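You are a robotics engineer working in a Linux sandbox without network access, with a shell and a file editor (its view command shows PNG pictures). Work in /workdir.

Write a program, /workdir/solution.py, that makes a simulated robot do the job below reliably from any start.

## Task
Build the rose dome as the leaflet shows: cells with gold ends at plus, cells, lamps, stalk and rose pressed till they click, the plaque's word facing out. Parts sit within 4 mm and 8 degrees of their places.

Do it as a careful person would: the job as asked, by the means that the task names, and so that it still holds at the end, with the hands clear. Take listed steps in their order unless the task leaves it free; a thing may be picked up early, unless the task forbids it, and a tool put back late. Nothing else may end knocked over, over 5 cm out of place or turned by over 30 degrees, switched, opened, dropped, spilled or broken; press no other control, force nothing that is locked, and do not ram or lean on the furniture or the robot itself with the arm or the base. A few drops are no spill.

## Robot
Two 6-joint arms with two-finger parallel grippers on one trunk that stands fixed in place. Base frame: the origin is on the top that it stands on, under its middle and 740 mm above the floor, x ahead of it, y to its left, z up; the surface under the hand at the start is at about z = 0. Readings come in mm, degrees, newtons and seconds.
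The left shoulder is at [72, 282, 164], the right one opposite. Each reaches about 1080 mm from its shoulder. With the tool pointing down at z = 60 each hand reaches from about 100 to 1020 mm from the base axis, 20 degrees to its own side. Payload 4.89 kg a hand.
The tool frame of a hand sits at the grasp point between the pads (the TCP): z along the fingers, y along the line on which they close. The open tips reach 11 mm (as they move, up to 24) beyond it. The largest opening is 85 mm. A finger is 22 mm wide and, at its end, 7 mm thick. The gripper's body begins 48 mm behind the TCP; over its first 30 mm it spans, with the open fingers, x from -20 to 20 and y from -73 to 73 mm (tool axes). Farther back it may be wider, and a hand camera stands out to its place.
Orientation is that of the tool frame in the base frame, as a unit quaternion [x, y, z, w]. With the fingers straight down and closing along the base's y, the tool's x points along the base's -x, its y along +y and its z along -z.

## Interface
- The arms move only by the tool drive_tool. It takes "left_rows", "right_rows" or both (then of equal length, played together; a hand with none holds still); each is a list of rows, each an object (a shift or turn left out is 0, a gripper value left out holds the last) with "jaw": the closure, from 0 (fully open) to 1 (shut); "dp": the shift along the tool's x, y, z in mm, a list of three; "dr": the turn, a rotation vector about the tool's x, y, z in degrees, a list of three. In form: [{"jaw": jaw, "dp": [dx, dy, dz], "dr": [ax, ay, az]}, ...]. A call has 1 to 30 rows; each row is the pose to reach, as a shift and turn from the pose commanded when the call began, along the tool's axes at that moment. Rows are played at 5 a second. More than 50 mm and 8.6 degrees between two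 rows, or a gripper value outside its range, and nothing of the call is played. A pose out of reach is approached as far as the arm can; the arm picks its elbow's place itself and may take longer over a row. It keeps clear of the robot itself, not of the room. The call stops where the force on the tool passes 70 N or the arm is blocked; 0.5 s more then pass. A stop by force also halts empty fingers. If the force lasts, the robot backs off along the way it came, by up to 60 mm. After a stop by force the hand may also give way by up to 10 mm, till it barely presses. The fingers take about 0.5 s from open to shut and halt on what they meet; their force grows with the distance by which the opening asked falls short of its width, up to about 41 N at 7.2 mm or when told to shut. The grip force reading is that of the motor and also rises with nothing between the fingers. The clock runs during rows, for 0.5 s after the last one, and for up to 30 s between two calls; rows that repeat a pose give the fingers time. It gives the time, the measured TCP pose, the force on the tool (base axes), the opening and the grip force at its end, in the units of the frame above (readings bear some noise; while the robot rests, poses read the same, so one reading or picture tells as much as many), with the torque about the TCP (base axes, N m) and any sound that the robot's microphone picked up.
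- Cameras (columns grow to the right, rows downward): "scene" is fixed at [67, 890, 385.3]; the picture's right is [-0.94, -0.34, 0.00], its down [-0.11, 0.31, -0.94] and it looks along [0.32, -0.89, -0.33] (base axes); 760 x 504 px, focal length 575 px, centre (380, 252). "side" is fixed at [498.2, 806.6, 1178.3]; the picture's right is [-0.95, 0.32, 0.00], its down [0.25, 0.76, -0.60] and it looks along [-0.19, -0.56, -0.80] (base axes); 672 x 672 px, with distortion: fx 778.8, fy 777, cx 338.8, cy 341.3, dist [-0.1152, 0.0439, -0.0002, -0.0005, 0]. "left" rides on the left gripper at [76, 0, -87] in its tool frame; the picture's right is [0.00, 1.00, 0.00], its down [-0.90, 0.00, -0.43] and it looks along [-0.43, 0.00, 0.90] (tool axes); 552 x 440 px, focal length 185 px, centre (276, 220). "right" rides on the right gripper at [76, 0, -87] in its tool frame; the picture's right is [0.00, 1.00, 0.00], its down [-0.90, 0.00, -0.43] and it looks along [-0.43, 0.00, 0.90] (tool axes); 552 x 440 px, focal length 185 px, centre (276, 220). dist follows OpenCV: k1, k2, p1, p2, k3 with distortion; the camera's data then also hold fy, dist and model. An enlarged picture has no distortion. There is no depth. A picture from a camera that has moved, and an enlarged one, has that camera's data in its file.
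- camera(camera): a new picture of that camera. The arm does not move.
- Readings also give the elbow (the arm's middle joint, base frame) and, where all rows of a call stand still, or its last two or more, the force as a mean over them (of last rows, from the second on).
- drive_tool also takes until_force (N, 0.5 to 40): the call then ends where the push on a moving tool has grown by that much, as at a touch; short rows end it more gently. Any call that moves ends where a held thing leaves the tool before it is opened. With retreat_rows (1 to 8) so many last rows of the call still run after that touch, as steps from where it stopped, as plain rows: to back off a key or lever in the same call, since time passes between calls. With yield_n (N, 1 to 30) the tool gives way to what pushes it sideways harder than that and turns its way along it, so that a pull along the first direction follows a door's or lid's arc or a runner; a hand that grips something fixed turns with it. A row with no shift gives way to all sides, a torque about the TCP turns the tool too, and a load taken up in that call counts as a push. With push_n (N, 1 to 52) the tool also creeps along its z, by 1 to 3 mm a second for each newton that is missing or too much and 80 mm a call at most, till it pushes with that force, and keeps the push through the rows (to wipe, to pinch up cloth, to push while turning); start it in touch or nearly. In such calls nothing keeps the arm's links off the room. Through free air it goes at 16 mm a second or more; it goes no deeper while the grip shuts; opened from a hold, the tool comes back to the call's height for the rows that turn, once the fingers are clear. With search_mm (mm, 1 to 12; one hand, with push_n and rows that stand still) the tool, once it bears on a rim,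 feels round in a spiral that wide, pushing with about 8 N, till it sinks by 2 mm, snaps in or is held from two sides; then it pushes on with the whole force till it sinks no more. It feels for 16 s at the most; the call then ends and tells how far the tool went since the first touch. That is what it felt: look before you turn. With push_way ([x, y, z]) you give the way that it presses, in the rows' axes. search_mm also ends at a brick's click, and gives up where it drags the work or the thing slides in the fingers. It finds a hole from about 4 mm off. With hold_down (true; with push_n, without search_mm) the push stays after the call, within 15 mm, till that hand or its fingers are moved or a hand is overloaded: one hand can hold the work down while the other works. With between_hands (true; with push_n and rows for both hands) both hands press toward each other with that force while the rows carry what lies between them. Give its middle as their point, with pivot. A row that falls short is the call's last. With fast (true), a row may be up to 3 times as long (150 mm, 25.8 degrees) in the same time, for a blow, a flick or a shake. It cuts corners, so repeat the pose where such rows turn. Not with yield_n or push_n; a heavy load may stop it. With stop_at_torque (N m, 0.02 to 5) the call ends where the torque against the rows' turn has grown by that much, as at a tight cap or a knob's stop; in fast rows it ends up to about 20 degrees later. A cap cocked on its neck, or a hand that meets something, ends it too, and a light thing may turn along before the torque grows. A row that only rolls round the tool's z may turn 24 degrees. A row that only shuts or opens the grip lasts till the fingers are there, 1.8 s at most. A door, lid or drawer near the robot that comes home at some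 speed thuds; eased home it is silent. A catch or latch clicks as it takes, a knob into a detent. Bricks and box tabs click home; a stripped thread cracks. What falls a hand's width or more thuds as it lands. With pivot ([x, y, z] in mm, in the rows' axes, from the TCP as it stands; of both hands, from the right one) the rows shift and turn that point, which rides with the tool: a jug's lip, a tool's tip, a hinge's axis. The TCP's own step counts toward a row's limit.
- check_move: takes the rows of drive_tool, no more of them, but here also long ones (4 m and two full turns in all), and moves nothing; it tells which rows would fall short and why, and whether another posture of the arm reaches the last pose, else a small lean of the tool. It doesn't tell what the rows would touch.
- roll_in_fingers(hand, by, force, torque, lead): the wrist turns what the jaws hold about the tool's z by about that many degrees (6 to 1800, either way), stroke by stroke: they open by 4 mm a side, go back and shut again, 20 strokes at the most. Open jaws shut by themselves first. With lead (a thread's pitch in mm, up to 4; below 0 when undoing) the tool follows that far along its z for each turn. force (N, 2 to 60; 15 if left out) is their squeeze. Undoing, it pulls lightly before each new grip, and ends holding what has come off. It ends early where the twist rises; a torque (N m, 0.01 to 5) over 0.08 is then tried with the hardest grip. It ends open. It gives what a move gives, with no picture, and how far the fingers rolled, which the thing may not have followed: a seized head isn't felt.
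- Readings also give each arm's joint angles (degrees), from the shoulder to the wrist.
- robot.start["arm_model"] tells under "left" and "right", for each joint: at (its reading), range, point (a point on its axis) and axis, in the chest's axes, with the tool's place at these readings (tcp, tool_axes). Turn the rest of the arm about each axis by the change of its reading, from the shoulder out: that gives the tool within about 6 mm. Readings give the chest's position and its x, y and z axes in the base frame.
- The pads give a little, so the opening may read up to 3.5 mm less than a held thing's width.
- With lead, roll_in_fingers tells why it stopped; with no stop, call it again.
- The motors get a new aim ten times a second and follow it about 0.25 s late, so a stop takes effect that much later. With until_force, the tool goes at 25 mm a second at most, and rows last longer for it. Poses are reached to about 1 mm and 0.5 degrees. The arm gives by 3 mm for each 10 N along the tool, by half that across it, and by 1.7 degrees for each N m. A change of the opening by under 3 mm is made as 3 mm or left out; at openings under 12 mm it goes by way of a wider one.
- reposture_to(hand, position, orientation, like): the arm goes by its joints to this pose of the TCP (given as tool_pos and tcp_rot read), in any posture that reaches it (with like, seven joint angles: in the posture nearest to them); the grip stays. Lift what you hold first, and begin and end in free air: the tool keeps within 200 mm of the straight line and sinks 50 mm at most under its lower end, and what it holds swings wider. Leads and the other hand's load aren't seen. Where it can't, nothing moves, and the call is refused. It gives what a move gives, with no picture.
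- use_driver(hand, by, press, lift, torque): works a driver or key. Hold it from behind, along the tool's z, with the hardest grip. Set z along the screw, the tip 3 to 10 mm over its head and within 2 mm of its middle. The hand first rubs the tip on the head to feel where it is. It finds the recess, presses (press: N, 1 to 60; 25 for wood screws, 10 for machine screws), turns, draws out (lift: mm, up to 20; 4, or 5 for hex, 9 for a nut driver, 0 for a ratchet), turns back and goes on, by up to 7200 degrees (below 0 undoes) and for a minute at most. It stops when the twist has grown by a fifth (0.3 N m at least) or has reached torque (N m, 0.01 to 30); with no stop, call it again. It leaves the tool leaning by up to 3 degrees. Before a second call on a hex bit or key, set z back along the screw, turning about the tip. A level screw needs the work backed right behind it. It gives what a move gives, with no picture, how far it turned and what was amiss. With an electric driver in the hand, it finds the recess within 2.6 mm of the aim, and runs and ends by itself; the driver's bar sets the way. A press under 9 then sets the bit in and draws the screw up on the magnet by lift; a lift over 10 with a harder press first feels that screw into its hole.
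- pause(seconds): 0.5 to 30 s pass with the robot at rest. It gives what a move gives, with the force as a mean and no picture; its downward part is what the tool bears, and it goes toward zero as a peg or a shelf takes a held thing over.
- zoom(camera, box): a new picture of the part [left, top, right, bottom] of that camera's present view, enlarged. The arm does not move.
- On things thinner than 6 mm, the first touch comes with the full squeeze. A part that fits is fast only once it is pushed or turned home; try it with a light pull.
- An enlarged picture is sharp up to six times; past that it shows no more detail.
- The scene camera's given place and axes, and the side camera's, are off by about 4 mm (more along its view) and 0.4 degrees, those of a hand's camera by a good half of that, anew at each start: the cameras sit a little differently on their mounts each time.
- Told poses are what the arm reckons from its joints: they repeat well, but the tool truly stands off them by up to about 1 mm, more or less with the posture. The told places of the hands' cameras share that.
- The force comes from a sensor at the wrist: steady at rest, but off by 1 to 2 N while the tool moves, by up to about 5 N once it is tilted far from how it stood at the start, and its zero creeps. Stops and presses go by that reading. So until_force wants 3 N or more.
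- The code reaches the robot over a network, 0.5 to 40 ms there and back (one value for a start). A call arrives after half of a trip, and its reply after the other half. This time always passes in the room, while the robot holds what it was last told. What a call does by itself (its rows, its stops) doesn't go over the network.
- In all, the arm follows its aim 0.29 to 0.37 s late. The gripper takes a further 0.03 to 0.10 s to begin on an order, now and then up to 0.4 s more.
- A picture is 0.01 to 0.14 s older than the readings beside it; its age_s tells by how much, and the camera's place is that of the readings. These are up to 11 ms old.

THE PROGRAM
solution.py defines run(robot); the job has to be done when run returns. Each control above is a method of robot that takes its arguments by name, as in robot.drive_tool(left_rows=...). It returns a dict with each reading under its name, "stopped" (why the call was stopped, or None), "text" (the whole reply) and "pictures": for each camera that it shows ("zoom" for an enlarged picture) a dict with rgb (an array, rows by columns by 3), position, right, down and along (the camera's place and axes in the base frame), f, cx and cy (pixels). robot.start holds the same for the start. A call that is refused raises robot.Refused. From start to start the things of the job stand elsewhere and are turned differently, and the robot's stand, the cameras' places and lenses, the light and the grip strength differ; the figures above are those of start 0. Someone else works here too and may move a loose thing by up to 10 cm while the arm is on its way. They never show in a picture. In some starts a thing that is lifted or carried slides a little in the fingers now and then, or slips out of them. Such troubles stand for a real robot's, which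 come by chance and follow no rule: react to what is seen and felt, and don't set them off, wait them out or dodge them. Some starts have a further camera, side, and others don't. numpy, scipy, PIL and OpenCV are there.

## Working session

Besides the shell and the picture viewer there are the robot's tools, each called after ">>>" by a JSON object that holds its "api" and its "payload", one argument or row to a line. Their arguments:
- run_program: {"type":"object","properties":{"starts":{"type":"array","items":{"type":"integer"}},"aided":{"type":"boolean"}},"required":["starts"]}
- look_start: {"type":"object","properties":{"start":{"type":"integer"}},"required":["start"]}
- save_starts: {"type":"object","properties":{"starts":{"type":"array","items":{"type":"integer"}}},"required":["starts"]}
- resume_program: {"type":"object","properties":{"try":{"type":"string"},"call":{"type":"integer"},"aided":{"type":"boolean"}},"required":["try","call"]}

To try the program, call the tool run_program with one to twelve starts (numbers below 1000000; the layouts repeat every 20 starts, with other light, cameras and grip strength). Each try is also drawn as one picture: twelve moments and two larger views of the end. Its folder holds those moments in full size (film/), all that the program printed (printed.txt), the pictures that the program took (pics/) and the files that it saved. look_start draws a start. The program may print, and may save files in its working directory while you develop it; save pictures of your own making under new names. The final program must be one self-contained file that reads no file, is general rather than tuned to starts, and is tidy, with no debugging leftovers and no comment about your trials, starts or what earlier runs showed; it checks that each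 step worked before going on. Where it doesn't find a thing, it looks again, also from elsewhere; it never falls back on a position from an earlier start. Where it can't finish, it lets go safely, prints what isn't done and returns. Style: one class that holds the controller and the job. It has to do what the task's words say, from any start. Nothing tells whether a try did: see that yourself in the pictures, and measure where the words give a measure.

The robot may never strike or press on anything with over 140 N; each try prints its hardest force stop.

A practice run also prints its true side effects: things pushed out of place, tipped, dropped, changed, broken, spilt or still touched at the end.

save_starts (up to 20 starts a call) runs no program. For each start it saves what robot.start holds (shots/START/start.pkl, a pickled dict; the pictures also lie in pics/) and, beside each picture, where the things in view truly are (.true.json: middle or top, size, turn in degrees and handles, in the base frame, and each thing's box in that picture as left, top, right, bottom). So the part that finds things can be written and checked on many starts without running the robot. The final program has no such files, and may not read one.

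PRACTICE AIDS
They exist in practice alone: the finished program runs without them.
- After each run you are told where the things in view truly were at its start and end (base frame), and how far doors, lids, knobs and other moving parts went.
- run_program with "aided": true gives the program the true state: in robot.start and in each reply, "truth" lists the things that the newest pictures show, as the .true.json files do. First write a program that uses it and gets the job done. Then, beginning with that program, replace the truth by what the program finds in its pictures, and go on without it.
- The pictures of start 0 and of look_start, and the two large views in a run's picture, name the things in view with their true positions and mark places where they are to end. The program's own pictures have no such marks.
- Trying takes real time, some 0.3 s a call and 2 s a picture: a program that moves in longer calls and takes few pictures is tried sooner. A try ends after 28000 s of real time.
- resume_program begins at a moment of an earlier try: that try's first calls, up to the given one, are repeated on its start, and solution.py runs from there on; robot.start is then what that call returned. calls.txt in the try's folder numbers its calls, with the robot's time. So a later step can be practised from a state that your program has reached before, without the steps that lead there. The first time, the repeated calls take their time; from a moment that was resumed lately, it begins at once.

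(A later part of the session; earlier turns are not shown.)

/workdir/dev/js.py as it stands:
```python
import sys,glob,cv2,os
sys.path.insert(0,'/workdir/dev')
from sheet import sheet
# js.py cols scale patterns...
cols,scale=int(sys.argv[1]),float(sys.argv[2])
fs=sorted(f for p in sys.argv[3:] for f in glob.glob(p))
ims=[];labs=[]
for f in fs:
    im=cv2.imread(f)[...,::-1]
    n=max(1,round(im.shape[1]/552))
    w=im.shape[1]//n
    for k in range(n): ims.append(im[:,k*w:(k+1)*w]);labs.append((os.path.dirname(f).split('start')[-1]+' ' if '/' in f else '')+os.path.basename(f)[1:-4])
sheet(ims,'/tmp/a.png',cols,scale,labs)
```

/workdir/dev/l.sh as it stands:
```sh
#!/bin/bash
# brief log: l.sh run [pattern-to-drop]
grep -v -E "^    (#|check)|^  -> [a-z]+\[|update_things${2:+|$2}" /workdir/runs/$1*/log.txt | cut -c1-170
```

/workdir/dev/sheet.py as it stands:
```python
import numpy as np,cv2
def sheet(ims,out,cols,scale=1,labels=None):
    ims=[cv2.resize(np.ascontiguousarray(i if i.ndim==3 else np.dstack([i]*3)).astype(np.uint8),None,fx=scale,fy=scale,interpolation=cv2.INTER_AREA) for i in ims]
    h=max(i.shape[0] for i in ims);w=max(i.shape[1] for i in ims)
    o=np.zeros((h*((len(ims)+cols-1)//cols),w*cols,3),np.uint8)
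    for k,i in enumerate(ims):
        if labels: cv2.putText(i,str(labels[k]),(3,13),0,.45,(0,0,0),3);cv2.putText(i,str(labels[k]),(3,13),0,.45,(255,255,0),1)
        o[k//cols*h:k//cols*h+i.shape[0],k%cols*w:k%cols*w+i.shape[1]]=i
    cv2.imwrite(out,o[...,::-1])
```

>>> {"api": "run_program", "payload": {
  "starts": [46,47,44,51],
  "aided": true
}}

```text
start 46: the program ran to its end; ended at 864 s after 696 calls; force stops 0; side effects: none; picture: runs/035_start46/film.png
truly, at the start (base frame, mm): dome base middle [290.0, -11.0, 15.0], turned 8.0 degrees; moss deck middle [396.0, 337.0, 17.0], turned -108.0 degrees; rose leaf collar middle [257.0, -466.0, 10.0], turned 164.0 degrees; brass plaque middle [214.0, -368.0, 22.0], turned -91.0 degrees; clear dome middle [445.0, -375.0, 88.0], turned 159.0 degrees; battery cell middle [210.0, 296.0, 15.0], turned -93.0 degrees; battery cell middle [205.0, 206.0, 15.0], turned -93.0 degrees; lamp plug middle [267.0, 144.0, 15.0], turned 51.0 degrees; lamp plug middle [287.0, 344.0, 15.0], turned 102.0 degrees; rose stalk middle [296.0, -255.0, 48.0], turned -91.0 degrees; velvet rose head middle [134.0, -238.0, 27.0], turned -105.0 degrees; rose dome leaflet middle [591.0, -42.0, 133.0], turned -89.0 degrees; rose dome parts board middle [316.0, 246.0, 10.0], turned -93.0 degrees
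truly, at the end (base frame, mm): dome base middle [291.0, -12.0, 15.0], turned 8.0 degrees; moss deck middle [289.0, 1.0, 33.0], turned -172.0 degrees; rose leaf collar middle [289.0, 1.0, 63.0], turned -175.0 degrees; brass plaque middle [300.0, -84.0, 20.0], turned 7.0 degrees; clear dome middle [290.0, 2.0, 104.0], turned -129.0 degrees; battery cell middle [293.0, -26.0, 14.0], turned 8.0 degrees; battery cell middle [285.0, 29.0, 13.0], turned 8.0 degrees; lamp plug middle [253.0, -4.0, 35.0], turned 23.0 degrees; lamp plug middle [325.0, 6.0, 35.0], turned 98.0 degrees; rose stalk middle [289.0, 1.0, 57.0], turned -64.0 degrees; velvet rose head middle [289.0, 1.0, 111.0], turned -121.0 degrees
Trying again: the right hand was stopped: stopped in row 4 (right hand): the held thing left the tool; the commanded pose is now the measured one
The rose dome is built.

start 47: the program ran to its end; ended at 2516 s after 1757 calls; force stops 0; side effects: none; picture: runs/035_start47/film.png
truly, at the start (base frame, mm): dome base middle [306.0, 0.0, 15.0], turned 58.0 degrees; moss deck middle [489.0, 360.0, 17.0], turned 158.0 degrees; rose leaf collar middle [310.0, -314.0, 17.0], turned -112.0 degrees; brass plaque middle [249.0, -309.0, 22.0], turned -90.0 degrees; clear dome middle [440.0, -249.0, 88.0], turned -109.0 degrees; battery cell middle [251.0, 335.0, 15.0], turned -90.0 degrees; battery cell middle [251.0, 245.0, 15.0], turned -90.0 degrees; lamp plug middle [312.0, 202.0, 15.0], turned -164.0 degrees; lamp plug middle [512.0, 213.0, 15.0], turned -105.0 degrees; rose stalk middle [329.0, -195.0, 48.0], turned -90.0 degrees; velvet rose head middle [217.0, -189.0, 35.0], turned 111.0 degrees; rose dome trimmings board middle [354.0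, -270.0, 11.0], turned -90.0 degrees; rose dome leaflet middle [635.0, 5.0, 133.0], turned -90.0 degrees; rose dome parts board middle [360.0, 290.0, 10.0], turned -90.0 degrees
truly, at the end (base frame, mm): dome base middle [307.0, -1.0, 15.0], turned 57.0 degrees; moss deck middle [296.0, 5.0, 33.0], turned 57.0 degrees; rose leaf collar middle [310.0, -314.0, 17.0], turned -112.0 degrees; brass plaque middle [249.0, -309.0, 22.0], turned -90.0 degrees; clear dome middle [440.0, -249.0, 88.0], turned -109.0 degrees; battery cell middle [319.0, -9.0, 13.0], turned 57.0 degrees; battery cell middle [272.0, 21.0, 13.0], turned 58.0 degrees; lamp plug middle [276.0, -24.0, 35.0], turned 126.0 degrees; lamp plug middle [378.0, 260.0, 15.0], turned -90.0 degrees; rose stalk middle [329.0, -195.0, 48.0], turned -90.0 degrees; velvet rose head middle [217.0, -189.0, 35.0], turned 111.0 degrees
Trying again: the cell does not go into its place
Trying again: the lamp does not go into its place
Trying again: the lamp does not go into its place
Trying again: the lamp does not go into its place
Trying again: the lamp does not go into its place
Trying again: the lamp does not go into its place
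Trying again: the lamp does not go into its place
Trying again: the lamp does not go into its place
Trying again: the lamp does not go into its place
Trying again: the lamp does not go into its place
Giving up: the lamp could not be fitted
Not fitted: lamp, stalk, collar, rose, plaque, dome

start 44: the program ran to its end; ended at 1324 s after 958 calls; force stops 0; side effects: none; picture: runs/035_start44/film.png
truly, at the start (base frame, mm): dome base middle [255.0, 84.0, 15.0], turned -84.0 degrees; moss deck middle [401.0, 447.0, 17.0], turned 27.0 degrees; rose leaf collar middle [291.0, -349.0, 15.0], turned 113.0 degrees; brass plaque middle [221.0, -262.0, 22.0], turned -92.0 degrees; clear dome middle [423.0, -248.0, 88.0], turned 176.0 degrees; battery cell middle [251.0, 385.0, 15.0], turned -90.0 degrees; battery cell middle [251.0, 295.0, 15.0], turned -90.0 degrees; lamp plug middle [282.0, 400.0, 15.0], turned -117.0 degrees; lamp plug middle [512.0, 279.0, 15.0], turned -121.0 degrees; rose stalk middle [305.0, -149.0, 48.0], turned -92.0 degrees; velvet rose head middle [221.0, -182.0, 35.0], turned -40.0 degrees; rose dome leaflet middle [630.0, 33.0, 133.0], turned -90.0 degrees; rose dome parts board middle [360.0, 340.0, 10.0], turned -90.0 degrees; rose dome trimmings board middle [327.0, -225.0, 11.0], turned -92.0 degrees
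truly, at the end (base frame, mm): dome base middle [405.0, 382.0, 23.0], turned -49.0 degrees; moss deck middle [415.0, 391.0, 41.0], turned -50.0 degrees; rose leaf collar middle [291.0, -349.0, 15.0], turned 113.0 degrees; brass plaque middle [221.0, -262.0, 22.0], turned -92.0 degrees; clear dome middle [423.0, -248.0, 88.0], turned 176.0 degrees; battery cell middle [394.0, 372.0, 22.0], turned -49.0 degrees; battery cell middle [436.0, 409.0, 21.0], turned -49.0 degrees; lamp plug middle [380.0, 260.0, 15.0], turned 90.0 degrees; lamp plug middle [392.0, 414.0, 53.0], turned -2.0 degrees; rose stalk middle [305.0, -149.0, 48.0], turned -92.0 degrees; velvet rose head middle [221.0, -182.0, 35.0], turned -40.0 degrees
Trying again: the lamp does not go into its place
Trying again: the lamp does not click home
Trying again: the base is not to be seen
Trying again: the base is not to be seen
Trying again: the lamp does not go into its place
Trying again: the lamp is not where it seemed to be
Trying again: the base is not to be seen
Trying again: the base is not to be seen
Trying again: the base is not to be seen
Giving up: the lamp could not be fitted
Not fitted: lamp, lamp, stalk, collar, rose, plaque, dome

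start 51: the program ran to its end; ended at 460 s after 337 calls; force stops 0; side effects: none; picture: runs/035_start51/film.png
truly, at the start (base frame, mm): dome base middle [402.0, 35.0, 15.0], turned 92.0 degrees; moss deck middle [438.0, 277.0, 17.0], turned 120.0 degrees; rose leaf collar middle [329.0, -366.0, 10.0], turned 136.0 degrees; brass plaque middle [233.0, -282.0, 22.0], turned -86.0 degrees; clear dome middle [415.0, -173.0, 88.0], turned 150.0 degrees; battery cell middle [246.0, 403.0, 15.0], turned -89.0 degrees; battery cell middle [247.0, 313.0, 15.0], turned -89.0 degrees; lamp plug middle [343.0, 473.0, 15.0], turned 34.0 degrees; lamp plug middle [491.0, 411.0, 15.0], turned 24.0 degrees; rose stalk middle [305.0, -162.0, 48.0], turned -86.0 degrees; velvet rose head middle [199.0, -188.0, 35.0], turned 138.0 degrees; rose dome leaflet middle [628.0, 47.0, 133.0], turned -91.0 degrees; rose dome trimmings board middle [335.0, -235.0, 11.0], turned -86.0 degrees; rose dome parts board middle [355.0, 360.0, 10.0], turned -89.0 degrees
truly, at the end (base frame, mm): dome base middle [402.0, 35.0, 15.0], turned 92.0 degrees; moss deck middle [438.0, 277.0, 17.0], turned 120.0 degrees; rose leaf collar middle [329.0, -366.0, 10.0], turned 136.0 degrees; brass plaque middle [233.0, -282.0, 22.0], turned -86.0 degrees; clear dome middle [415.0, -173.0, 88.0], turned 150.0 degrees; battery cell middle [246.0, 403.0, 15.0], turned -89.0 degrees; battery cell middle [360.0, 34.0, 19.0], turned 92.0 degrees; lamp plug middle [343.0, 473.0, 15.0], turned 34.0 degrees; lamp plug middle [491.0, 411.0, 15.0], turned 24.0 degrees; rose stalk middle [305.0, -162.0, 48.0], turned -86.0 degrees; velvet rose head middle [199.0, -188.0, 35.0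], turned 138.0 degrees
Trying again: the left hand was stopped: stopped in row 4 (left hand): the held thing left the tool; the commanded pose is now the measured one
Trying again: the cell can't be taken as it lies
Trying again: the cell can't be taken as it lies
Trying again: the cell can't be taken as it lies
Trying again: the cell can't be taken as it lies
Trying again: the cell can't be taken as it lies
Trying again: the cell can't be taken as it lies
Trying again: the cell can't be taken as it lies
Trying again: the cell can't be taken as it lies
Trying again: the cell can't be taken as it lies
Giving up: the cell could not be fitted
Not fitted: cell, cell, deck, lamp, lamp, stalk, collar, rose, plaque, dome
```

```bash
cd /workdir && dev/l.sh 035_start47 | grep -n -E "taps|went_in|!!|insert|check_grip|refit_base" | head -70
```

```text
12:#66 t101 r94 insert left 
13:  #71 refit_base base sup 0.92 moved [ 0.  -0.2  0. ] [ 0. -0.  0.] [306.9  -0.6  15. ] err [ 0.9 -0.6  0. ] tilt 0.0/0 dyaw -0.3
14:  #74 refit_base base sup 0.86 moved [0.2 0.2 0. ] [ 0. -0. -0.] [306.8  -0.3  15. ] err [ 0.8 -0.3  0. ] tilt 0.0/0 dyaw -0.3
15:  #75 check_grip cell sup 0.67 moved [-0.3 -0.9  0.2] [-0.   0.7  0. ] [271.1  21.   44.1] err [1.1 1.  1.1] tilt 89.4/4
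16:  taps cell 12 [ 2.1  1.4 15.1] False
17:  #103 refit_base base sup 0.85 moved [-0.2  0.1 -0. ] [ 0. -0.  0.] [306.7  -0.5  15. ] err [ 0.7 -0.5  0. ] tilt 0.0/0 dyaw -0.3
18:  #104 check_grip cell sup 0.64 moved [-0.1 -0.1 -0. ] [ 0.  -0.4  0.2] [274.4  21.   43.5] err [1.4 0.  0.5] tilt 90.2/4
19:  taps cell 12 [ 2.5 -0.4 14.9] False
20:  #132 refit_base base sup 0.83 moved [ 0.  -0.2  0. ] [ 0.  -0.   0.1] [306.8  -0.5  15. ] err [ 0.8 -0.5  0. ] tilt 0.0/0 dyaw -0.2
21:  #133 check_grip cell sup 0.66 moved [-0.1 -0.  -0.1] [-0.  -0.5  0.1] [274.2  20.2  43.5] err [1.2 0.2 0.5] tilt 90.3/4
22:  taps cell 12 [-1.4 -0.9 14.1] False
23:  #161 refit_base base sup 0.87 moved [-0.2  0.2  0. ] [ 0.  -0.   0.1] [306.6  -0.5  15. ] err [ 0.6 -0.5  0. ] tilt 0.0/0 dyaw -0.1
24:  !! insert the cell does not go into its place
25:  !! fetch the cell does not go into its place
39:#209 t298 r305 insert left 
40:  #213 refit_base base sup 0.9 moved [-0.5  0.1  0. ] [-0. -0. -0.] [306.3  -0.9  15. ] err [ 0.3 -0.9  0. ] tilt 0.0/0 dyaw -0.1
41:  #216 refit_base base sup 0.88 moved [-0.5  0.1  0. ] [-0.  0. -0.] [306.   -1.2  15. ] err [-0.  -1.2  0. ] tilt 0.0/0 dyaw -0.2
42:  #217 check_grip cell sup 0.69 moved [-0.  -0.7  0.6] [-0.  -1.1 -0.1] [270.9  20.9  43.3] err [-0.1 -1.1  0.3] tilt 88.4/11
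43:  taps cell 1 [0.2 0.3 4.7] True
44:  went_in cell touch 4.7 end [0.3 0.4 4.7] F -0.9  True
47:  #226 refit_base base sup 0.86 moved [-0.  -1.2  0. ] [-0. -0.  0.] [307.   -1.9  15. ] err [ 1.  -0.9  0. ] tilt 0.0/0 dyaw -0.1
58:#276 t379 r395 insert left 
59:  #281 refit_base base sup 0.9 moved [ 0.7  0.1 -0. ] [-0.  -0.   0.1] [307.2  -1.2  15. ] err [ 1.2 -0.2  0. ] tilt 0.0/0 dyaw 0.0
60:  #284 refit_base base sup 0.86 moved [ 0.  -0.1 -0. ] [-0.  -0.  -0.1] [307.3  -1.2  15. ] err [ 1.3 -0.2  0. ] tilt 0.0/0 dyaw -0.1
61:  #285 check_grip cell sup 0.6 moved [-0.4 -0.7  0.3] [-0.   0.1 -0. ] [318.8 -10.2  42.6] err [ 0.8 -0.2 -0.4] tilt 90.0/3
62:  taps cell 5 [-0.2  1.2  4.4] True
63:  went_in cell touch 4.38 end [-0.2  1.2  4.4] F 0.1  True
66:  #302 refit_base base sup 0.85 moved [-0.4  0.1  0. ] [-0. -0. -0.] [307.   -1.5  15. ] err [ 1.  -0.5  0. ] tilt 0.0/0 dyaw -0.1
77:#337 t464 r490 insert left 
78:  #341 refit_base base sup 0.95 moved [ 0.3 -0.4  0. ] [-0.   0.  -0.1] [307.5  -1.5  15. ] err [ 1.5 -0.5  0. ] tilt 0.0/0 dyaw -0.2
79:  #344 refit_base base sup 0.94 moved [0.  0.3 0. ] [0. 0. 0.] [307.3  -1.3  15. ] err [ 1.3 -0.3  0. ] tilt 0.0/0 dyaw -0.2
80:  #345 check_grip deck sup 0.85 moved [-0.6 -0.7  0.1] [ 0.1  0.2 -0.1] [295.2   4.9  63.3] err [ 1.2 -0.1  0.3] tilt 0.5/0 dyaw 0.6
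81:  taps deck 1 [-0.3 -0.2  0.5] True
82:  went_in deck touch 0.47 end [-0.1 -0.   0.5] F 0.8  True
85:  #353 refit_base base sup 0.9 moved [ 0.  -0.2  0. ] [-0.   0.  -0.1] [307.5  -1.4  15. ] err [ 1.5 -0.4  0. ] tilt 0.0/0 dyaw -0.2
97:#391 t528 r562 insert right 
98:  #395 refit_base base sup 0.78 moved [-0.3  1.6 -0. ] [ 0.   0.  -0.3] [306.   -0.9  15. ] err [-0.   0.1  0. ] tilt 0.0/0 dyaw -0.5
99:  #398 refit_base base sup 0.69 moved [ 1.1 -0.5 -0. ] [ 0.   0.  -0.6] [306.9  -0.4  15. ] err [0.9 0.6 0. ] tilt 0.0/0 dyaw -1.1
100:  #399 check_grip lamp sup 0.41 moved [0.1 0.  0.1] [-0.   0.5  0. ] [276.8 -25.2  65.1] err [-0.2  0.8  0.1] tilt 0.3/2
101:  taps lamp 1 [-0.3  0.   6.5] True
102:  #409 check_grip lamp sup 0.48 moved [-0.  0. -0.] [ 0.   1.4 -0. ] [275.5 -23.1  38.6] err [-0.5  0.9 -0.4] tilt 0.3/2
103:  went_in lamp touch 6.56 end [-0.1 -0.3  3.7] F 18.8  True
106:  #413 refit_base base sup 0.7 moved [ 0.5  0.  -0. ] [ 0.   0.  -0.3] [307.1  -0.   15. ] err [1.1 1.  0. ] tilt 0.0/0 dyaw -1.4
129:#488 t665 r724 insert left 
130:  #493 refit_base base sup 0.8 moved [-2.4 -0.9 -0. ] [ 0.  -0.   1.3] [306.6  -2.3  15. ] err [ 0.6 -1.3  0. ] tilt 0.0/0 dyaw -0.2
131:  #496 refit_base base sup 0.69 moved [-0.9 -0.6 -0. ] [ 0.  -0.   0.6] [306.7  -3.2  15. ] err [ 0.7 -2.2 -0. ] tilt 0.0/0 dyaw 0.4
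132:  #497 check_grip lamp sup 0.6 moved [-0.7 -0.5 -0.2] [-0.2  3.4  0.2] [316.6  36.2  65.5] err [ 0.6 -0.8 -0.5] tilt 3.7/2
133:  taps lamp 12 [-1.6 -0.3  9.6] False
134:  #525 refit_base base sup 0.66 moved [-0.8 -0.2 -0. ] [ 0.  -0.   0.3] [306.5  -3.9  15. ] err [ 0.5 -2.9 -0. ] tilt 0.0/0 dyaw 0.7
135:  #526 check_grip lamp sup 0.68 moved [-0.1  0.   0.2] [-0.1  1.9  0.1] [312.9  32.4  59.1] err [ 0.9 -1.6  0.1] tilt 2.1/1
136:  taps lamp 12 [-1.1 -0.9  9.4] False
137:  #554 refit_base base sup 0.62 moved [-0.1  0.1 -0. ] [ 0. -0. -0.] [306.3  -3.9  15. ] err [ 0.3 -2.9 -0. ] tilt 0.0/0 dyaw 0.7
138:  #555 check_grip lamp sup 0.64 moved [ 0.1 -0.  -0.1] [-0.1  1.4  0.1] [313.1  31.2  58.7] err [ 0.1 -0.8 -0.3] tilt 1.8/2
139:  taps lamp 12 [ 1.6 -0.5  9.4] False
140:  #583 refit_base base sup 0.63 moved [-0.4 -0.4 -0. ] [ 0. -0. -0.] [306.4  -4.5  15. ] err [ 0.4 -3.5 -0. ] tilt 0.0/0 dyaw 0.7
141:  !! insert the lamp does not go into its place
142:  !! fetch the lamp does not go into its place
156:#630 t871 r1015 insert left 
157:  #635 refit_base base sup 0.74 moved [-2.6 -0.  -0. ] [ 0.  -0.   0.2] [306.5  -2.1  15. ] err [ 0.5 -1.1 -0. ] tilt 0.0/0 dyaw -0.1
158:  #638 refit_base base sup 0.67 moved [-1.3 -0.8 -0. ] [ 0.  -0.   0.5] [306.6  -3.5  15. ] err [ 0.6 -2.5 -0. ] tilt 0.0/0 dyaw 0.4
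159:  #639 check_grip lamp sup 0.66 moved [-0.5 -0.5 -0.1] [-0.2  2.9  0.2] [315.7  35.9  65.5] err [ 0.7 -1.1 -0.5] tilt 3.1/2
160:  taps lamp 12 [-1.6  0.7  9.2] False
161:  #667 refit_base base sup 0.6 moved [-0.2 -0.  -0. ] [ 0.  -0.   0.3] [306.6  -3.6  15. ] err [ 0.6 -2.6 -0. ] tilt 0.0/0 dyaw 0.7
162:  #668 check_grip lamp sup 0.6 moved [-0.1  0.1  0.2] [-0.1  1.4  0.1] [312.8  33.1  59.3] err [ 0.8 -1.9 -0.7] tilt 1.6/2
163:  taps lamp 12 [-0.6  2.   9.2] False
164:  #696 refit_base base sup 0.61 moved [-0.4 -0.3 -0. ] [ 0. -0. -0.] [306.6  -4.1  15. ] err [ 0.6 -3.1 -0. ] tilt 0.0/0 dyaw 0.7
165:  #697 check_grip lamp sup 0.65 moved [-0.1  0.   0.1] [-0.1  1.1  0.1] [314.   34.3  58.5] err [ 1.  -1.7 -0.5] tilt 1.3/3
166:  taps lamp 12 [-0.9  1.7  9.3] False
167:  #725 refit_base base sup 0.69 moved [-0.5  0.1 -0. ] [ 0.  -0.   0.2] [306.3  -4.5  15. ] err [ 0.3 -3.5 -0. ] tilt 0.0/0 dyaw 0.9
168:  !! insert the lamp does not go into its place
```

```bash
cd /workdir && dev/l.sh 035_start44 | grep -n -E "taps|went_in|!!|insert|check_grip|refit_base|secure|press_from|in_place|set_down" | head -70
```

```text
12:#68 t109 r98 insert left 
13:  #72 refit_base base sup 0.87 moved [ 0.  -0.1 -0. ] [ 0.  0. -0.] [254.2  85.   15. ] err [-0.8  1.  -0. ] tilt 0.0/0 dyaw 0.1
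14:  #75 refit_base base sup 0.86 moved [0.3 0.3 0. ] [0. 0. 0.] [254.5  84.8  15. ] err [-0.5  0.8 -0. ] tilt 0.0/0 dyaw 0.1
15:  #76 check_grip cell sup 0.71 moved [ 0.6  1.1 -0.1] [ 0.  -1.4 -0.2] [294.9  90.2  43.7] err [-1.1  1.2  0.7] tilt 88.7/11
16:  taps cell 1 [0.5 0.1 5.8] True
17:  went_in cell touch 5.81 end [0.5 0.1 5.8] F -0.3  True
19:#84 t127 r121 secure cell
20:  #85 refit_base base sup 0.85 moved [ 0.2 -1.8 -0. ] [ 0.   0.  -0.2] [252.7  84.4  15. ] err [-0.3  1.4 -0. ] tilt 0.0/0 dyaw -0.0
21:  #86 in_place cell sup 0.76 moved [-1.  -0.5  0.5] [0.2 0.8 0.4] [293.6  88.2  18.5] err [-0.4  0.2 -0.5] tilt 90.8/5
22:#86 t127 r123 press_from_above left cell
32:#134 t190 r183 insert right 
33:  #138 refit_base base sup 0.86 moved [0.3 0.8 0. ] [-0.   0.  -0.1] [253.6  84.2  15. ] err [ 0.6  1.2 -0. ] tilt 0.0/0 dyaw -0.1
34:  #141 refit_base base sup 0.84 moved [0.5 0.3 0. ] [-0. -0.  0.] [253.9  83.7  15. ] err [0.9 0.7 0. ] tilt 0.0/0 dyaw -0.1
35:  #142 check_grip cell sup 0.61 moved [0.6 0.4 0.8] [-0.  -0.2  0.3] [239.3  82.6  43.3] err [ 0.3 -0.4  0.3] tilt 90.2/4
36:  taps cell 5 [-0.5 -0.9  4.9] True
37:  went_in cell touch 4.94 end [-0.5 -0.8  4.9] F -0.1  True
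39:#158 t223 r224 secure cell
40:  #159 refit_base base sup 0.82 moved [-0.5  0.4  0. ] [-0.   0.  -0.1] [254.2  84.3  15. ] err [0.2 0.3 0. ] tilt 0.0/0 dyaw -0.2
41:  #160 in_place cell sup 0.79 moved [-0.7  0.4 -0.4] [-0.2  2.2 -0.2] [240.2  83.3  18.2] err [ 0.2  1.3 -1.8] tilt 92.2/9
42:#160 t223 r225 press_from_above right cell
51:#198 t277 r280 insert left 
52:  #202 refit_base base sup 0.86 moved [-0.6 -1.5  0. ] [ 0. -0. -0.] [252.7  84.7  15. ] err [-1.3  0.7  0. ] tilt 0.0/0 dyaw -0.2
53:  #205 refit_base base sup 0.86 moved [ 0.2  0.3 -0. ] [ 0.   0.  -0.1] [253.1  84.6  15. ] err [-0.9  0.6  0. ] tilt 0.0/0 dyaw -0.3
54:  #206 check_grip deck sup 0.85 moved [ 0.5  1.  -0.6] [-0.3  0.2 -0. ] [267.6  85.8  63.5] err [-0.4  0.8 -0.5] tilt 0.5/0 dyaw 0.1
55:  taps deck 6 [1.5 0.7 0. ] True
56:  went_in deck touch 0.02 end [1.5 0.8 0. ] F 0.2  True
58:#223 t311 r326 secure deck
59:  #224 refit_base base sup 0.88 moved [-0.4 -0.1 -0. ] [0.  0.  0.1] [252.9  84.9  15. ] err [-1.1  0.9 -0. ] tilt 0.0/0 dyaw -0.1
60:  #225 in_place deck sup 0.85 moved [-0.3 -0.   0. ] [0.2 0.4 0.5] [266.2  86.6  33. ] err [-0.8  1.6  0. ] tilt 0.4/0 dyaw 0.3
70:#252 t350 r378 set_down left 
80:#288 t401 r436 insert left 
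81:  #292 refit_base base sup 0.78 moved [ 2.3 -0.5 -0. ] [ 0.   0.  -0.5] [252.6  82.8  15. ] err [-1.4 -1.2 -0. ] tilt 0.0/0 dyaw -0.7
82:  #295 refit_base base sup 0.79 moved [ 1.5 -0.4 -0. ] [ 0.   0.  -0.4] [252.3  81.3  15. ] err [-1.7 -2.7 -0. ] tilt 0.0/0 dyaw -1.1
83:  #296 check_grip lamp sup 0.68 moved [-0.7  0.9 -0.6] [ 0.  2. -0.] [260.6 120.8  67. ] err [-0.4 -0.2  0. ] tilt 2.3/2
84:  taps lamp 12 [-0.2 -1.4  9.1] False
85:  #324 refit_base base sup 0.67 moved [ 0.3 -0.3 -0. ] [ 0.   0.  -0.3] [252.1  81.   15. ] err [-1.9 -3.  -0. ] tilt 0.0/0 dyaw -1.3
86:  #325 check_grip lamp sup 0.64 moved [-0.   0.1 -0.2] [ 0.   1.8 -0. ] [260.2 116.5  60.6] err [-0.8 -0.5 -0.4] tilt 2.2/2
87:  taps lamp 12 [1.5 1.6 9.1] False
88:  #353 refit_base base sup 0.73 moved [0.3 0.  0. ] [ 0.   0.  -0.3] [252.1  80.8  15. ] err [-1.9 -3.2 -0. ] tilt 0.0/0 dyaw -1.6
89:  #354 check_grip lamp sup 0.61 moved [-0.1  0.  -0.1] [ 0.   0.7 -0. ] [262.  118.7  60.2] err [-1.  -0.3  0.2] tilt 0.9/2
90:  taps lamp 12 [-1.6 -2.2  9. ] False
91:  #382 refit_base base sup 0.67 moved [-0.1  0.2  0. ] [ 0.   0.  -0.1] [252.3  80.9  15. ] err [-1.7 -3.1 -0. ] tilt 0.0/0 dyaw -1.7
92:  !! insert the lamp does not go into its place
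93:  !! fetch the lamp does not go into its place
95:#383 t538 r653 set_down left 
107:#430 t612 r730 insert left 
108:  #435 refit_base base sup 0.84 moved [-3.8  1.4 -0. ] [-0.   0.   1.3] [253.4  84.5  15. ] err [-0.6  0.5 -0. ] tilt 0.0/0 dyaw -0.4
109:  #438 refit_base base sup 0.82 moved [ 0.1  0.1 -0. ] [-0.  0.  0.] [253.5  84.4  15. ] err [-0.5  0.4 -0. ] tilt 0.0/0 dyaw -0.4
110:  #439 check_grip lamp sup 0.66 moved [0.7 0.8 0.3] [ 0.2  0.4 -0.1] [263.2 118.4  64. ] err [-0.8  1.4  0. ] tilt 0.5/2
111:  taps lamp 2 [-0.9  0.   7.6] True
112:  #451 check_grip lamp sup 0.69 moved [ 0.1  0.  -0. ] [ 0.   4.1 -0. ] [263.5 121.2  39.8] err [-0.5  0.2 -0.2] tilt 3.3/4
113:  went_in lamp touch 7.71 end [-1.3 -0.2  4.8] F 18.7  True
115:#454 t644 r776 secure lamp
116:  #455 refit_base base sup 0.78 moved [-0.3 -0.2 -0. ] [-0.  0.  0.] [253.3  84.7  15. ] err [-0.7  0.7 -0. ] tilt 0.0/0 dyaw -0.3
117:  #456 in_place lamp sup 0.56 moved [0.1 0.  1.3] [-2.8  1.   0. ] [263.9 121.5  39.7] err [-0.1  0.5 -0.3] tilt 3.0/4
118:#456 t644 r777 press_from_above left lamp
120:  !! secure the lamp does not click home
130:#508 t716 r870 insert left 
131:  #512 refit_base base sup 0.07 moved [-1.5  2.4 -0. ] [ 0.  -0.  -0.3] [255.5  86.5  15. ] err [  5.5  -1.5 -89. ] tilt 0.0/9 dyaw 6.3
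132:  #522 refit_base base sup 0.08 moved [-0.3  2.2 -0. ] [ 0.  -0.  -0.6] [255.4  85.4  15. ] err [  5.4  -5.6 -87. ] tilt 0.0/15 dyaw 6.1
133:  #532 refit_base base sup 0.08 moved [-0.3  1.2 -0. ] [-0.   0.   0.2] [254.5  85.1  15. ] err [  5.5  -5.9 -86. ] tilt 0.0/18 dyaw 5.9
134:  !! insert the base is not to be seen
135:  !! fetch the base is not to be seen
137:#539 t742 r954 set_down left 
148:#585 t837 r1097 insert left 
149:  #589 refit_base base sup 0.1 moved [-1.6  0.6  0. ] [ 0.   0.  -0.3] [408.  378.1  15. ] err [ 14.    7.1 -89. ] tilt 0.0/8 dyaw 25.0
150:  #599 refit_base base sup 0.07 moved [-0.2  0.5  0. ] [ 0.  -0.  -0.2] [409.2 377.3  15. ] err [ 15.2   6.3 -88. ] tilt 0.0/9 dyaw 24.1
151:  #609 refit_base base sup 0.08 moved [-0.3 -0.1  0. ] [ 0.  -0.  -0.3] [408.8 376.9  15. ] err [ 15.8   5.9 -88. ] tilt 0.0/10 dyaw 24.0
152:  !! insert the base is not to be seen
153:  !! fetch the base is not to be seen
```

```bash
cd /workdir && python3 dev/js.py 3 1.0 'runs/035_start47/v049[36]_refit*' 'runs/035_start47/v0583_refit*' 'runs/035_start44/v029[25]_refit*' 'runs/035_start44/v0382_refit*'; sed -n '/^#454 t644/,/^#539/p' runs/035_start44/log.txt | cut -c1-170 | head -70
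```

```text
#454 t644 r776 secure lamp
  #455 refit_base base sup 0.78 moved [-0.3 -0.2 -0. ] [-0.  0.  0.] [253.3  84.7  15. ] err [-0.7  0.7 -0. ] tilt 0.0/0 dyaw -0.3
  #456 in_place lamp sup 0.56 moved [0.1 0.  1.3] [-2.8  1.   0. ] [263.9 121.5  39.7] err [-0.1  0.5 -0.3] tilt 3.0/4
#456 t644 r777 press_from_above left lamp
    #458 l [263.1 122.1  95.6] F [0.2 0.9 0.7] w 22.3 0.1  
    #459 l [263.1 122.1  95.6] F [0.  0.7 0.4] w 0.0 27.9  
    #460 l [263.  121.8  78.2] F [0.4 0.7 0.8] w 0.0 26.9  TOUCH
    #461 l [263.  121.7  78.1] F [-0.6  1.7  6. ] w 0.0 27.2  
    #462 l [263.1 121.4  77.9] F [-2.   1.5 11.5] w 0.0 24.5  
    #463 l [263.  120.8  77.6] F [-2.7  1.5 17.3] w 0.0 23.9  
    #464 l [263.1 120.8  77.5] F [-2.4  1.  20. ] w 0.0 24.1  
    #465 l [263.2 120.6  77.4] F [-3.3  1.5 25.4] w 0.0 24.3  
    #466 l [263.4 120.3  77.2] F [-4.1  1.8 30.7] w 0.0 23.5  
    #467 l [263.6 120.2  76.8] F [-4.3  1.7 35.9] w 0.0 24.1  
    #468 l [263.6 120.3  76.6] F [-5.7  2.4 42. ] w 0.0 23.5  
    #469 l [263.6 120.3  76.4] F [-6.5  2.1 44.6] w 0.0 24.4  
    #470 l [263.7 120.4  76.3] F [-7.6  3.1 50.2] w 0.0 24.0  
#470 t664 r809 let_go left 0
    #471 l [263.3 121.7  76.8] F [1.  0.  4.3] w 0.0 23.9  
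    #472 l [263.2 121.8  76.8] F [1.1 0.  4.3] w 0.0 24.5  
    #473 l [262.8 121.7 120.9] F [0.  1.3 0.4] w 0.0 27.1  
  !! secure the lamp does not click home
#473 t670 r819 recover lamp
#475 t674 r822 fetch lamp
#481 t677 r827 update_things left 
  -> dome[ 426 -244  159]0.64 rose[ 226 -177   38]0.85 collar[ 297 -344   12]0.94 stalk[ 311 -145   44]0.76 lamp[382 261  11]0.81 lamp[307 380  11]0.31 plaque[ 227 -257  
#481 t677 r828 search_base lamp
  #490 search_base lamp sup 0.81 moved [ 0.2 -0.   1.8] [-1.5  1.8  0.1] [263.6 121.2  39.2] err [-0.4  1.2  0.2] tilt 2.3/3
  #499 examine lamp sup 0.86 moved [ 0.1  0.  -0.1] [-0.7 -0.7 11. ] [263.7 121.3  39.2] err [-0.3  1.3  0.2] tilt 2.3/3
#499 t701 r852 direct_grasp left lamp  
  -> price 0.2 open 26 tilt 2 az -45
#501 t701 r855 pick left lamp 
    #503 l [266.5 120.7 105.4] F [0.4 0.7 0.5] w 26.5 0.1  
  #504 pick lamp sup 0.89 moved [-0.6  0.5 -0.1] [ 0.  0. -0.] [263.1 121.8  39.1] err [-0.9  1.8  0.1] tilt 2.4/3
    #505 l [264.7 120.9  78.9] F [0.7 1.1 0.4] w 26.5 0.1  
    #506 l [263.5 121.5  59.9] F [0.8 0.3 0.3] w 26.5 0.0  
    #507 l [263.5 121.5  60. ] F [ 0.3 -0.1  0.1] w 14.0 34.1  
    #508 l [263.7 122.1 100.7] F [ 0.9  0.4 -4.5] w 14.0 33.5  
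#508 t716 r870 insert left 
    #511 l [263.  122.5 154.8] F [ 0.   1.1 -4.5] w 14.0 33.9  
  #512 refit_base base sup 0.07 moved [-1.5  2.4 -0. ] [ 0.  -0.  -0.3] [255.5  86.5  15. ] err [  5.5  -1.5 -89. ] tilt 0.0/9 dyaw 6.3
    #514 l [338.7 269.3 450.7] F [ 0.4  1.6 -4.4] w 14.0 34.0  
#518 t721 r888 update_things left 
  -> dome[ 426 -244  159]0.64 rose[ 226 -177   38]0.85 collar[ 297 -344   12]0.94 stalk[ 311 -145   44]0.76 lamp[382 261  11]0.69 plaque[ 227 -257   27]0.93
    #521 l [264.  122.2 155.1] F [ 0.3  0.3 -4. ] w 14.0 33.9  
  #522 refit_base base sup 0.08 moved [-0.3  2.2 -0. ] [ 0.  -0.  -0.6] [255.4  85.4  15. ] err [  5.4  -5.6 -87. ] tilt 0.0/15 dyaw 6.1
    #524 l [399.5 120.  420.1] F [ 0.6  1.3 -4.3] w 14.0 34.1  
#528 t730 r916 update_things left 
  -> dome[ 426 -244  159]0.64 rose[ 226 -177   38]0.85 collar[ 297 -344   12]0.94 stalk[ 311 -145   44]0.76 lamp[381 262  12]0.85 plaque[ 227 -257   27]0.93
    #531 l [264.  122.  154.9] F [ 0.   0.7 -4.5] w 14.0 33.5  
  #532 refit_base base sup 0.08 moved [-0.3  1.2 -0. ] [-0.   0.   0.2] [254.5  85.1  15. ] err [  5.5  -5.9 -86. ] tilt 0.0/18 dyaw 5.9
    #534 l [398.  400.5 421. ] F [ 0.3  0.3 -4.2] w 14.0 33.4  
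#538 t739 r945 update_things left 
  -> dome[ 426 -244  159]0.64 rose[ 226 -177   38]0.85 collar[ 297 -344   12]0.94 stalk[ 311 -145   44]0.76 lamp[381 259  12]0.86 plaque[ 227 -257   27]0.93
  !! insert the base is not to be seen
  !! fetch the base is not to be seen
#538 t739 r947 recover lamp
#539 t742 r954 set_down left 
```

View /tmp/a.png

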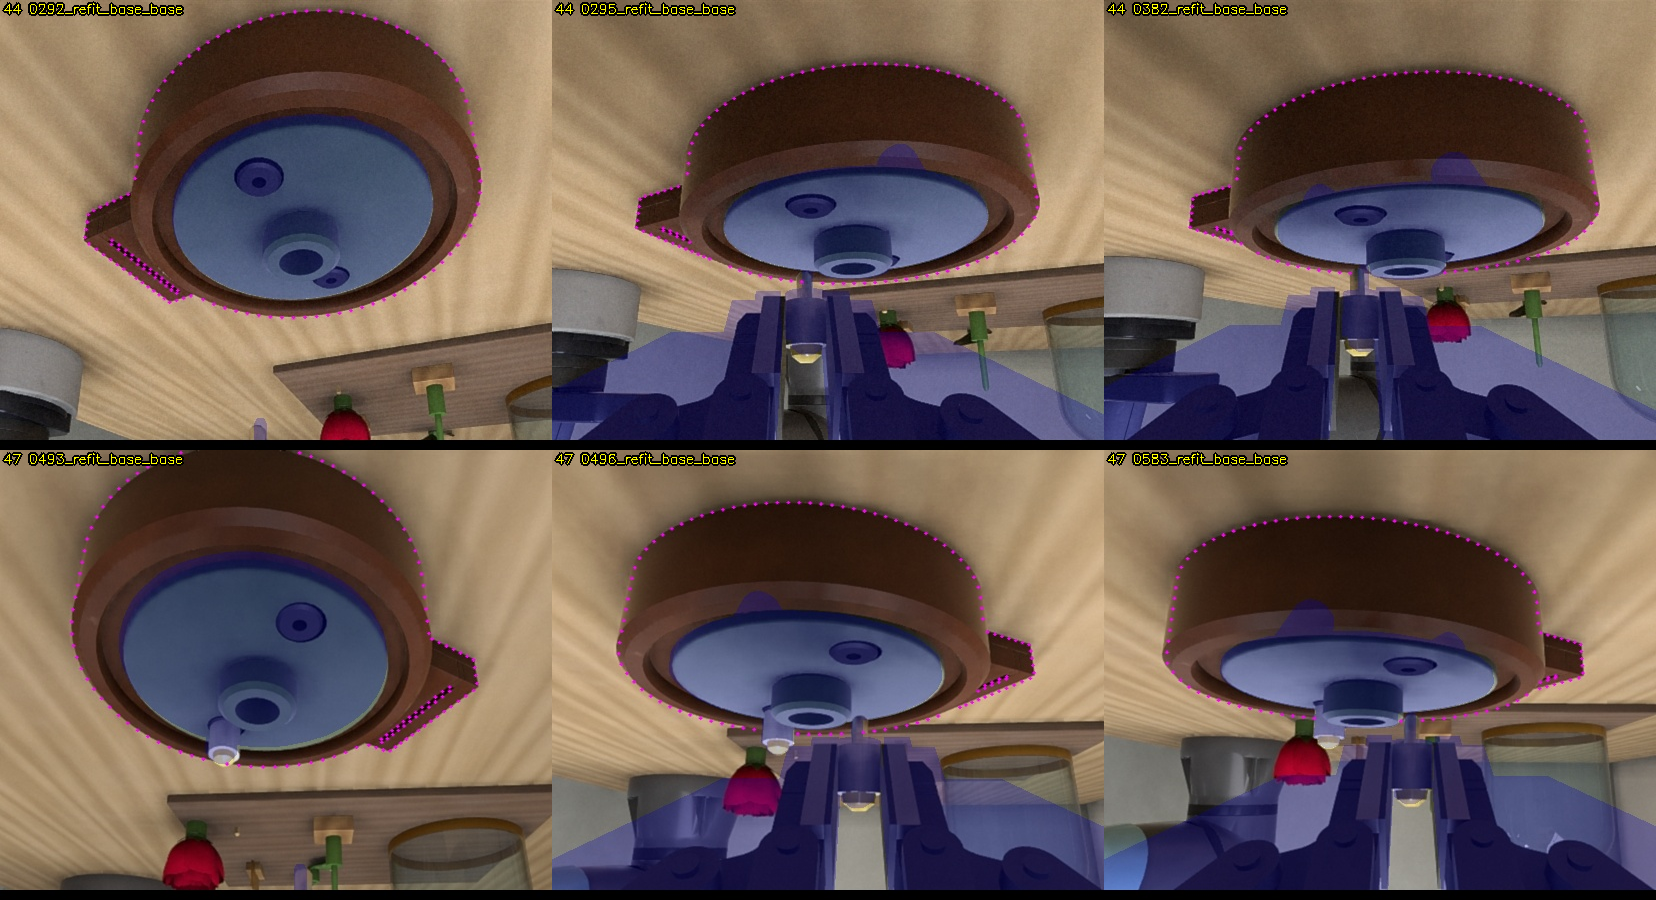

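```bash
cd /workdir && sed -n '/insert left/,/direct_grasp/p' runs/035_start51/log.txt | cut -c1-170 | head -40; echo; grep -h -E "went_in (lamp|stalk|rose)" runs/03[1-5]*/log.txt | cut -c1-100; echo; for f in runs/03[1-5]*/log.txt; do awk '/press_from_above/{k=$6} /snap/&&k{print FILENAME,k,$0;k=""} /let_go/{if(k)print FILENAME,k,"NOCLICK";k=""}' $f; done | cut -c1-130
```

```text
#75 t108 r102 insert left 
    #78 l [357.5  70.  127. ] F [-0.2  0.3  0. ] w 14.0 39.5  
    #79 l [360.5  34.7 133.7] F [-0.1  0.3  0. ] w 14.0 40.0  
  #80 refit_base base sup 0.91 moved [ 0.4 -0.1  0. ] [0. 0. 0.] [402.3  36.1  15. ] err [0.3 1.1 0. ] tilt 0.0/0 dyaw -0.2
    #82 l [360.5  34.4  64.1] F [-0.1 -0.3 -0.2] w 14.0 39.7  
  #83 refit_base base sup 0.85 moved [0.3 0.1 0. ] [ 0. -0. -0.] [402.2  36.3  15. ] err [0.2 1.3 0. ] tilt 0.0/0 dyaw -0.3
  #84 check_grip cell sup 0.66 moved [ 0.4  0.8 -0.1] [ 0.  -0.6  0. ] [361.1  36.8  43.9] err [ 0.1  1.8 -0.1] tilt 90.7/2
    #85 l [360.5  34.4  64. ] F [-0.2 -0.2 -0.4] w 14.0 39.1  
    #86 l [360.5  34.4  53.6] F [-0.6  0.   0.1] w 14.0 40.2  
    #87 l [359.9  34.3  49.6] F [ 0.2 -0.3 -0.3] w 14.0 39.9  
    #88 l [359.6  33.6  44.2] F [-0.1 -0.3  0.1] w 14.0 39.7  TOUCH
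    #89 l [359.8  34.6  50.7] F [-0.5  0.  -0.3] w 14.0 39.7  
    #90 l [359.5  34.   44.6] F [ 0.7 -1.5 -0.1] w 14.0 40.0  TOUCH
    #91 l [360.8  34.9  50.5] F [-0.4  0.  -0.1] w 14.0 39.3  
    #92 l [360.6  34.2  44.8] F [-0.2 -1.2 -0.3] w 14.0 39.9  TOUCH
    #93 l [360.3  35.8  50.7] F [ 0.2 -0.1 -0.5] w 14.0 40.5  
    #94 l [360.2  36.   46.7] F [0.6 0.1 0.7] w 14.0 39.8  TOUCH
    #95 l [359.9  34.8  50.5] F [-0.2 -0.5  0.1] w 14.0 39.4  
    #96 l [360.3  34.   44. ] F [ 0.7 -1.   0.4] w 14.0 40.2  TOUCH
    #97 l [359.4  35.6  51.3] F [-0.1  0.2 -0.1] w 14.0 39.9  
    #98 l [359.5  35.1  46.1] F [-0.2 -0.6  0.8] w 14.0 40.0  TOUCH
    #99 l [358.9  34.8  52.8] F [ 0.5 -0.2  0.8] w 0.0 30.1  stopped in row 4 (left hand): the held thing left the tool; the commanded pose is now the measured one
  !! insert the left hand was stopped: stopped in row 4 (left hand): the held thing left the tool; the commanded pose is now the measured one
  !! fetch the left hand was stopped: stopped in row 4 (left hand): the held thing left the tool; the commanded pose is now the measured one
#99 t144 r144 recover cell
#101 t148 r147 fetch cell
#107 t152 r152 update_things left 
  -> dome[ 415 -173  163]0.88 deck[439 278  13]0.93 rose[ 198 -186   38]0.82 collar[ 329 -366   12]0.94 cell[247 413  11]0.75 cell[363  25  11]0.33 stalk[ 306 -160   44]0
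#107 t152 r154 search_base cell
  #116 search_base cell sup 0.74 moved [-3.9  0.2  0.6] [-0.1 -7.9  0.3] [360.5  35.7  20.4] err [0.5 1.7 1.4] tilt 82.1/15
  #125 examine cell sup 0.78 moved [-0.1  0.1  0.1] [  0.7  -4.  -10.6] [360.4  35.8  20.5] err [0.4 1.8 1.5] tilt 78.1/15
  #125 examine cell sup 0.75 moved [-0.  -0.  -0.1] [-0.  -0.2  3.1] [360.4  35.7  20.5] err [0.4 1.7 1.5] tilt 77.9/15
#125 t175 r172 direct_grasp left cell  

  went_in lamp touch 9.94 end 0.24 F 14.6 off [-1.8  3. ] True
  went_in lamp touch 7.02 end 1.32 F 7.0 off [-0.1 -1.4] True
  went_in stalk touch 5.69 end -1.01 F 11.0 off [-0.1 -0.1] True
  went_in lamp touch 6.42 end 0.12 F 18.9 off [-0.6 -0.7] True
  went_in lamp touch 5.55 end 0.65 F 10.2 off [-0.8  0.6] True
  went_in stalk touch 10.1 end 0.2 F 9.7 off [0.3 0.9] True
  went_in rose touch 5.68 end 0.88 F 6.3 off [0.  0.8] True
  went_in lamp touch 9.48 end -0.12 F 15.1 off [-1.8 -2. ] True
  went_in lamp touch 9.61 end 2.51 F 9.3 off [-3.7  4.5] True
  went_in lamp touch 10.79 end [-1.8 -0.1  0.1] F 11.6 click True
  went_in lamp touch 10.2 end [ 3.9 -3.5  2.7] F 48.5  True
  went_in stalk touch 6.42 end [ 0.4  0.7 -1.4] F 48.8  True
  went_in lamp touch 8.89 end [ 0.7 -4.  -1.5] F 20.7 click True
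  went_in lamp touch 9.74 end [ 4.2 -7.4  0.2] F 46.6  True
  went_in lamp touch 9.79 end [-1.1 -1.1  1.1] F 24.4 click True
  went_in lamp touch 9.49 end [-2.4 -0.9  1.8] F 45.9  True
  went_in stalk touch 9.86 end [-0.4  0.2 -0.4] F 10.3 click True
  went_in rose touch -3.01 end [ -0.4  -0.2 -16.4] F -1.5  True
  went_in rose touch 5.78 end [ 1.5 -0.8  0.9] F 5.5 click True
  went_in lamp touch 7.71 end [-1.3 -0.2  4.8] F 18.7  True
  went_in lamp touch 7.11 end [-0.6  0.8  0.8] F 11.3 click True
  went_in lamp touch 6.98 end [-0.4 -1.   0.2] F 13.2 click True
  went_in stalk touch 8.0 end [-5.1 -3.7  1.1] F 19.1  True
  went_in rose touch 3.97 end [ 0.4  0.8 -1.1] F 5.6 click True
  went_in lamp touch 6.56 end [-0.1 -0.3  3.7] F 18.8  True

runs/031_start26/log.txt cell     #87 l [283.1  28.6  45. ] F [ 0.2 -0.9  3.9] w 0.0 30.7 snap 
runs/031_start26/log.txt cell     #140 r [293.6 -23.6  44.7] F [-0.5  0.1  3. ] w 0.0 27.7 snap 
runs/031_start26/log.txt lamp     #276 l [320.8   9.9  73.3] F [ 0.6 -1.1 10.9] w 0.0 28.6 snap 
runs/031_start34/log.txt cell     #152 r [330.2 -15.8  44. ] F [-0.9 -1.1  6.4] w 0.0 23.3 snap 
runs/031_start7/log.txt cell     #91 l [272.4  24.4  45. ] F [-0.4 -1.1  4.1] w 0.0 22.4 snap 
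runs/031_start7/log.txt cell     #179 r [317.1  -4.1  43.8] F [0.6 1.2 5.7] w 0.0 21.9 snap 
runs/032_start46/log.txt cell     #91 l [286.   27.7  44.3] F [-0.2 -0.2  3.1] w 0.0 17.7 snap 
runs/032_start46/log.txt cell     #153 r [293.3 -27.4  44.3] F [-0.3  1.5  7.3] w 0.0 17.7 snap 
runs/032_start46/log.txt lamp     #308 l [330.    1.   73.8] F [-0.3 -0.5 10.6] w 0.0 18.5 snap 
runs/032_start46/log.txt stalk     #380 r [292.4  -2.7 108.2] F [ 0.1  0.5 16.4] w 4.9 25.2 snap 
runs/032_start47/log.txt cell     #93 l [274.3  19.5  44. ] F [-0.8 -0.7  7.2] w 0.0 28.6 snap 
runs/032_start47/log.txt cell     #151 l [322.3 -10.5  44.8] F [-0.5 -0.9  3.8] w 0.0 24.3 snap 
runs/032_start51/log.txt cell     #97 l [362.   34.6  43.7] F [-1.8  1.5  7.6] w 0.0 32.1 snap 
runs/032_start51/log.txt cell     #155 r [416.5  36.5  44.3] F [-2.2 -2.4  9.1] w 0.0 30.2 snap 
runs/032_start51/log.txt lamp     #305 l [387.3  70.2  73.1] F [-0.3 -0.5 11.4] w 0.0 29.0 snap 
runs/035_start44/log.txt cell     #94 l [294.3  88.   44.8] F [0.6 2.7 8.4] w 0.0 24.6 snap 
runs/035_start44/log.txt cell     #167 r [239.5  83.4  44.8] F [ 0.3 -0.4  3.6] w 0.0 23.7 snap 
runs/035_start44/log.txt lamp NOCLICK
runs/035_start46/log.txt cell     #91 l [284.1  29.6  44.1] F [-0.6  0.6  3.4] w 0.0 17.7 snap 
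runs/035_start46/log.txt cell     #158 r [292.6 -26.7  44.7] F [-1.3 -1.6  7.1] w 0.0 17.8 snap 
runs/035_start46/log.txt stalk     #378 r [290.1   1.7  77.7] F [-2.3 -2.  24.3] w 7.9 0.4 snap 
runs/035_start47/log.txt cell     #235 l [272.2  19.7  45.2] F [-0.9 -0.4  9. ] w 0.0 28.1 snap 
runs/035_start47/log.txt cell     #310 l [319.5  -9.4  44.2] F [0.3 0.  3.6] w 0.0 24.9 snap 
runs/035_start47/log.txt lamp     #425 r [276.9 -22.4  72.6] F [-3.3 -5.9 27.4] w 0.0 24.9 snap 
```

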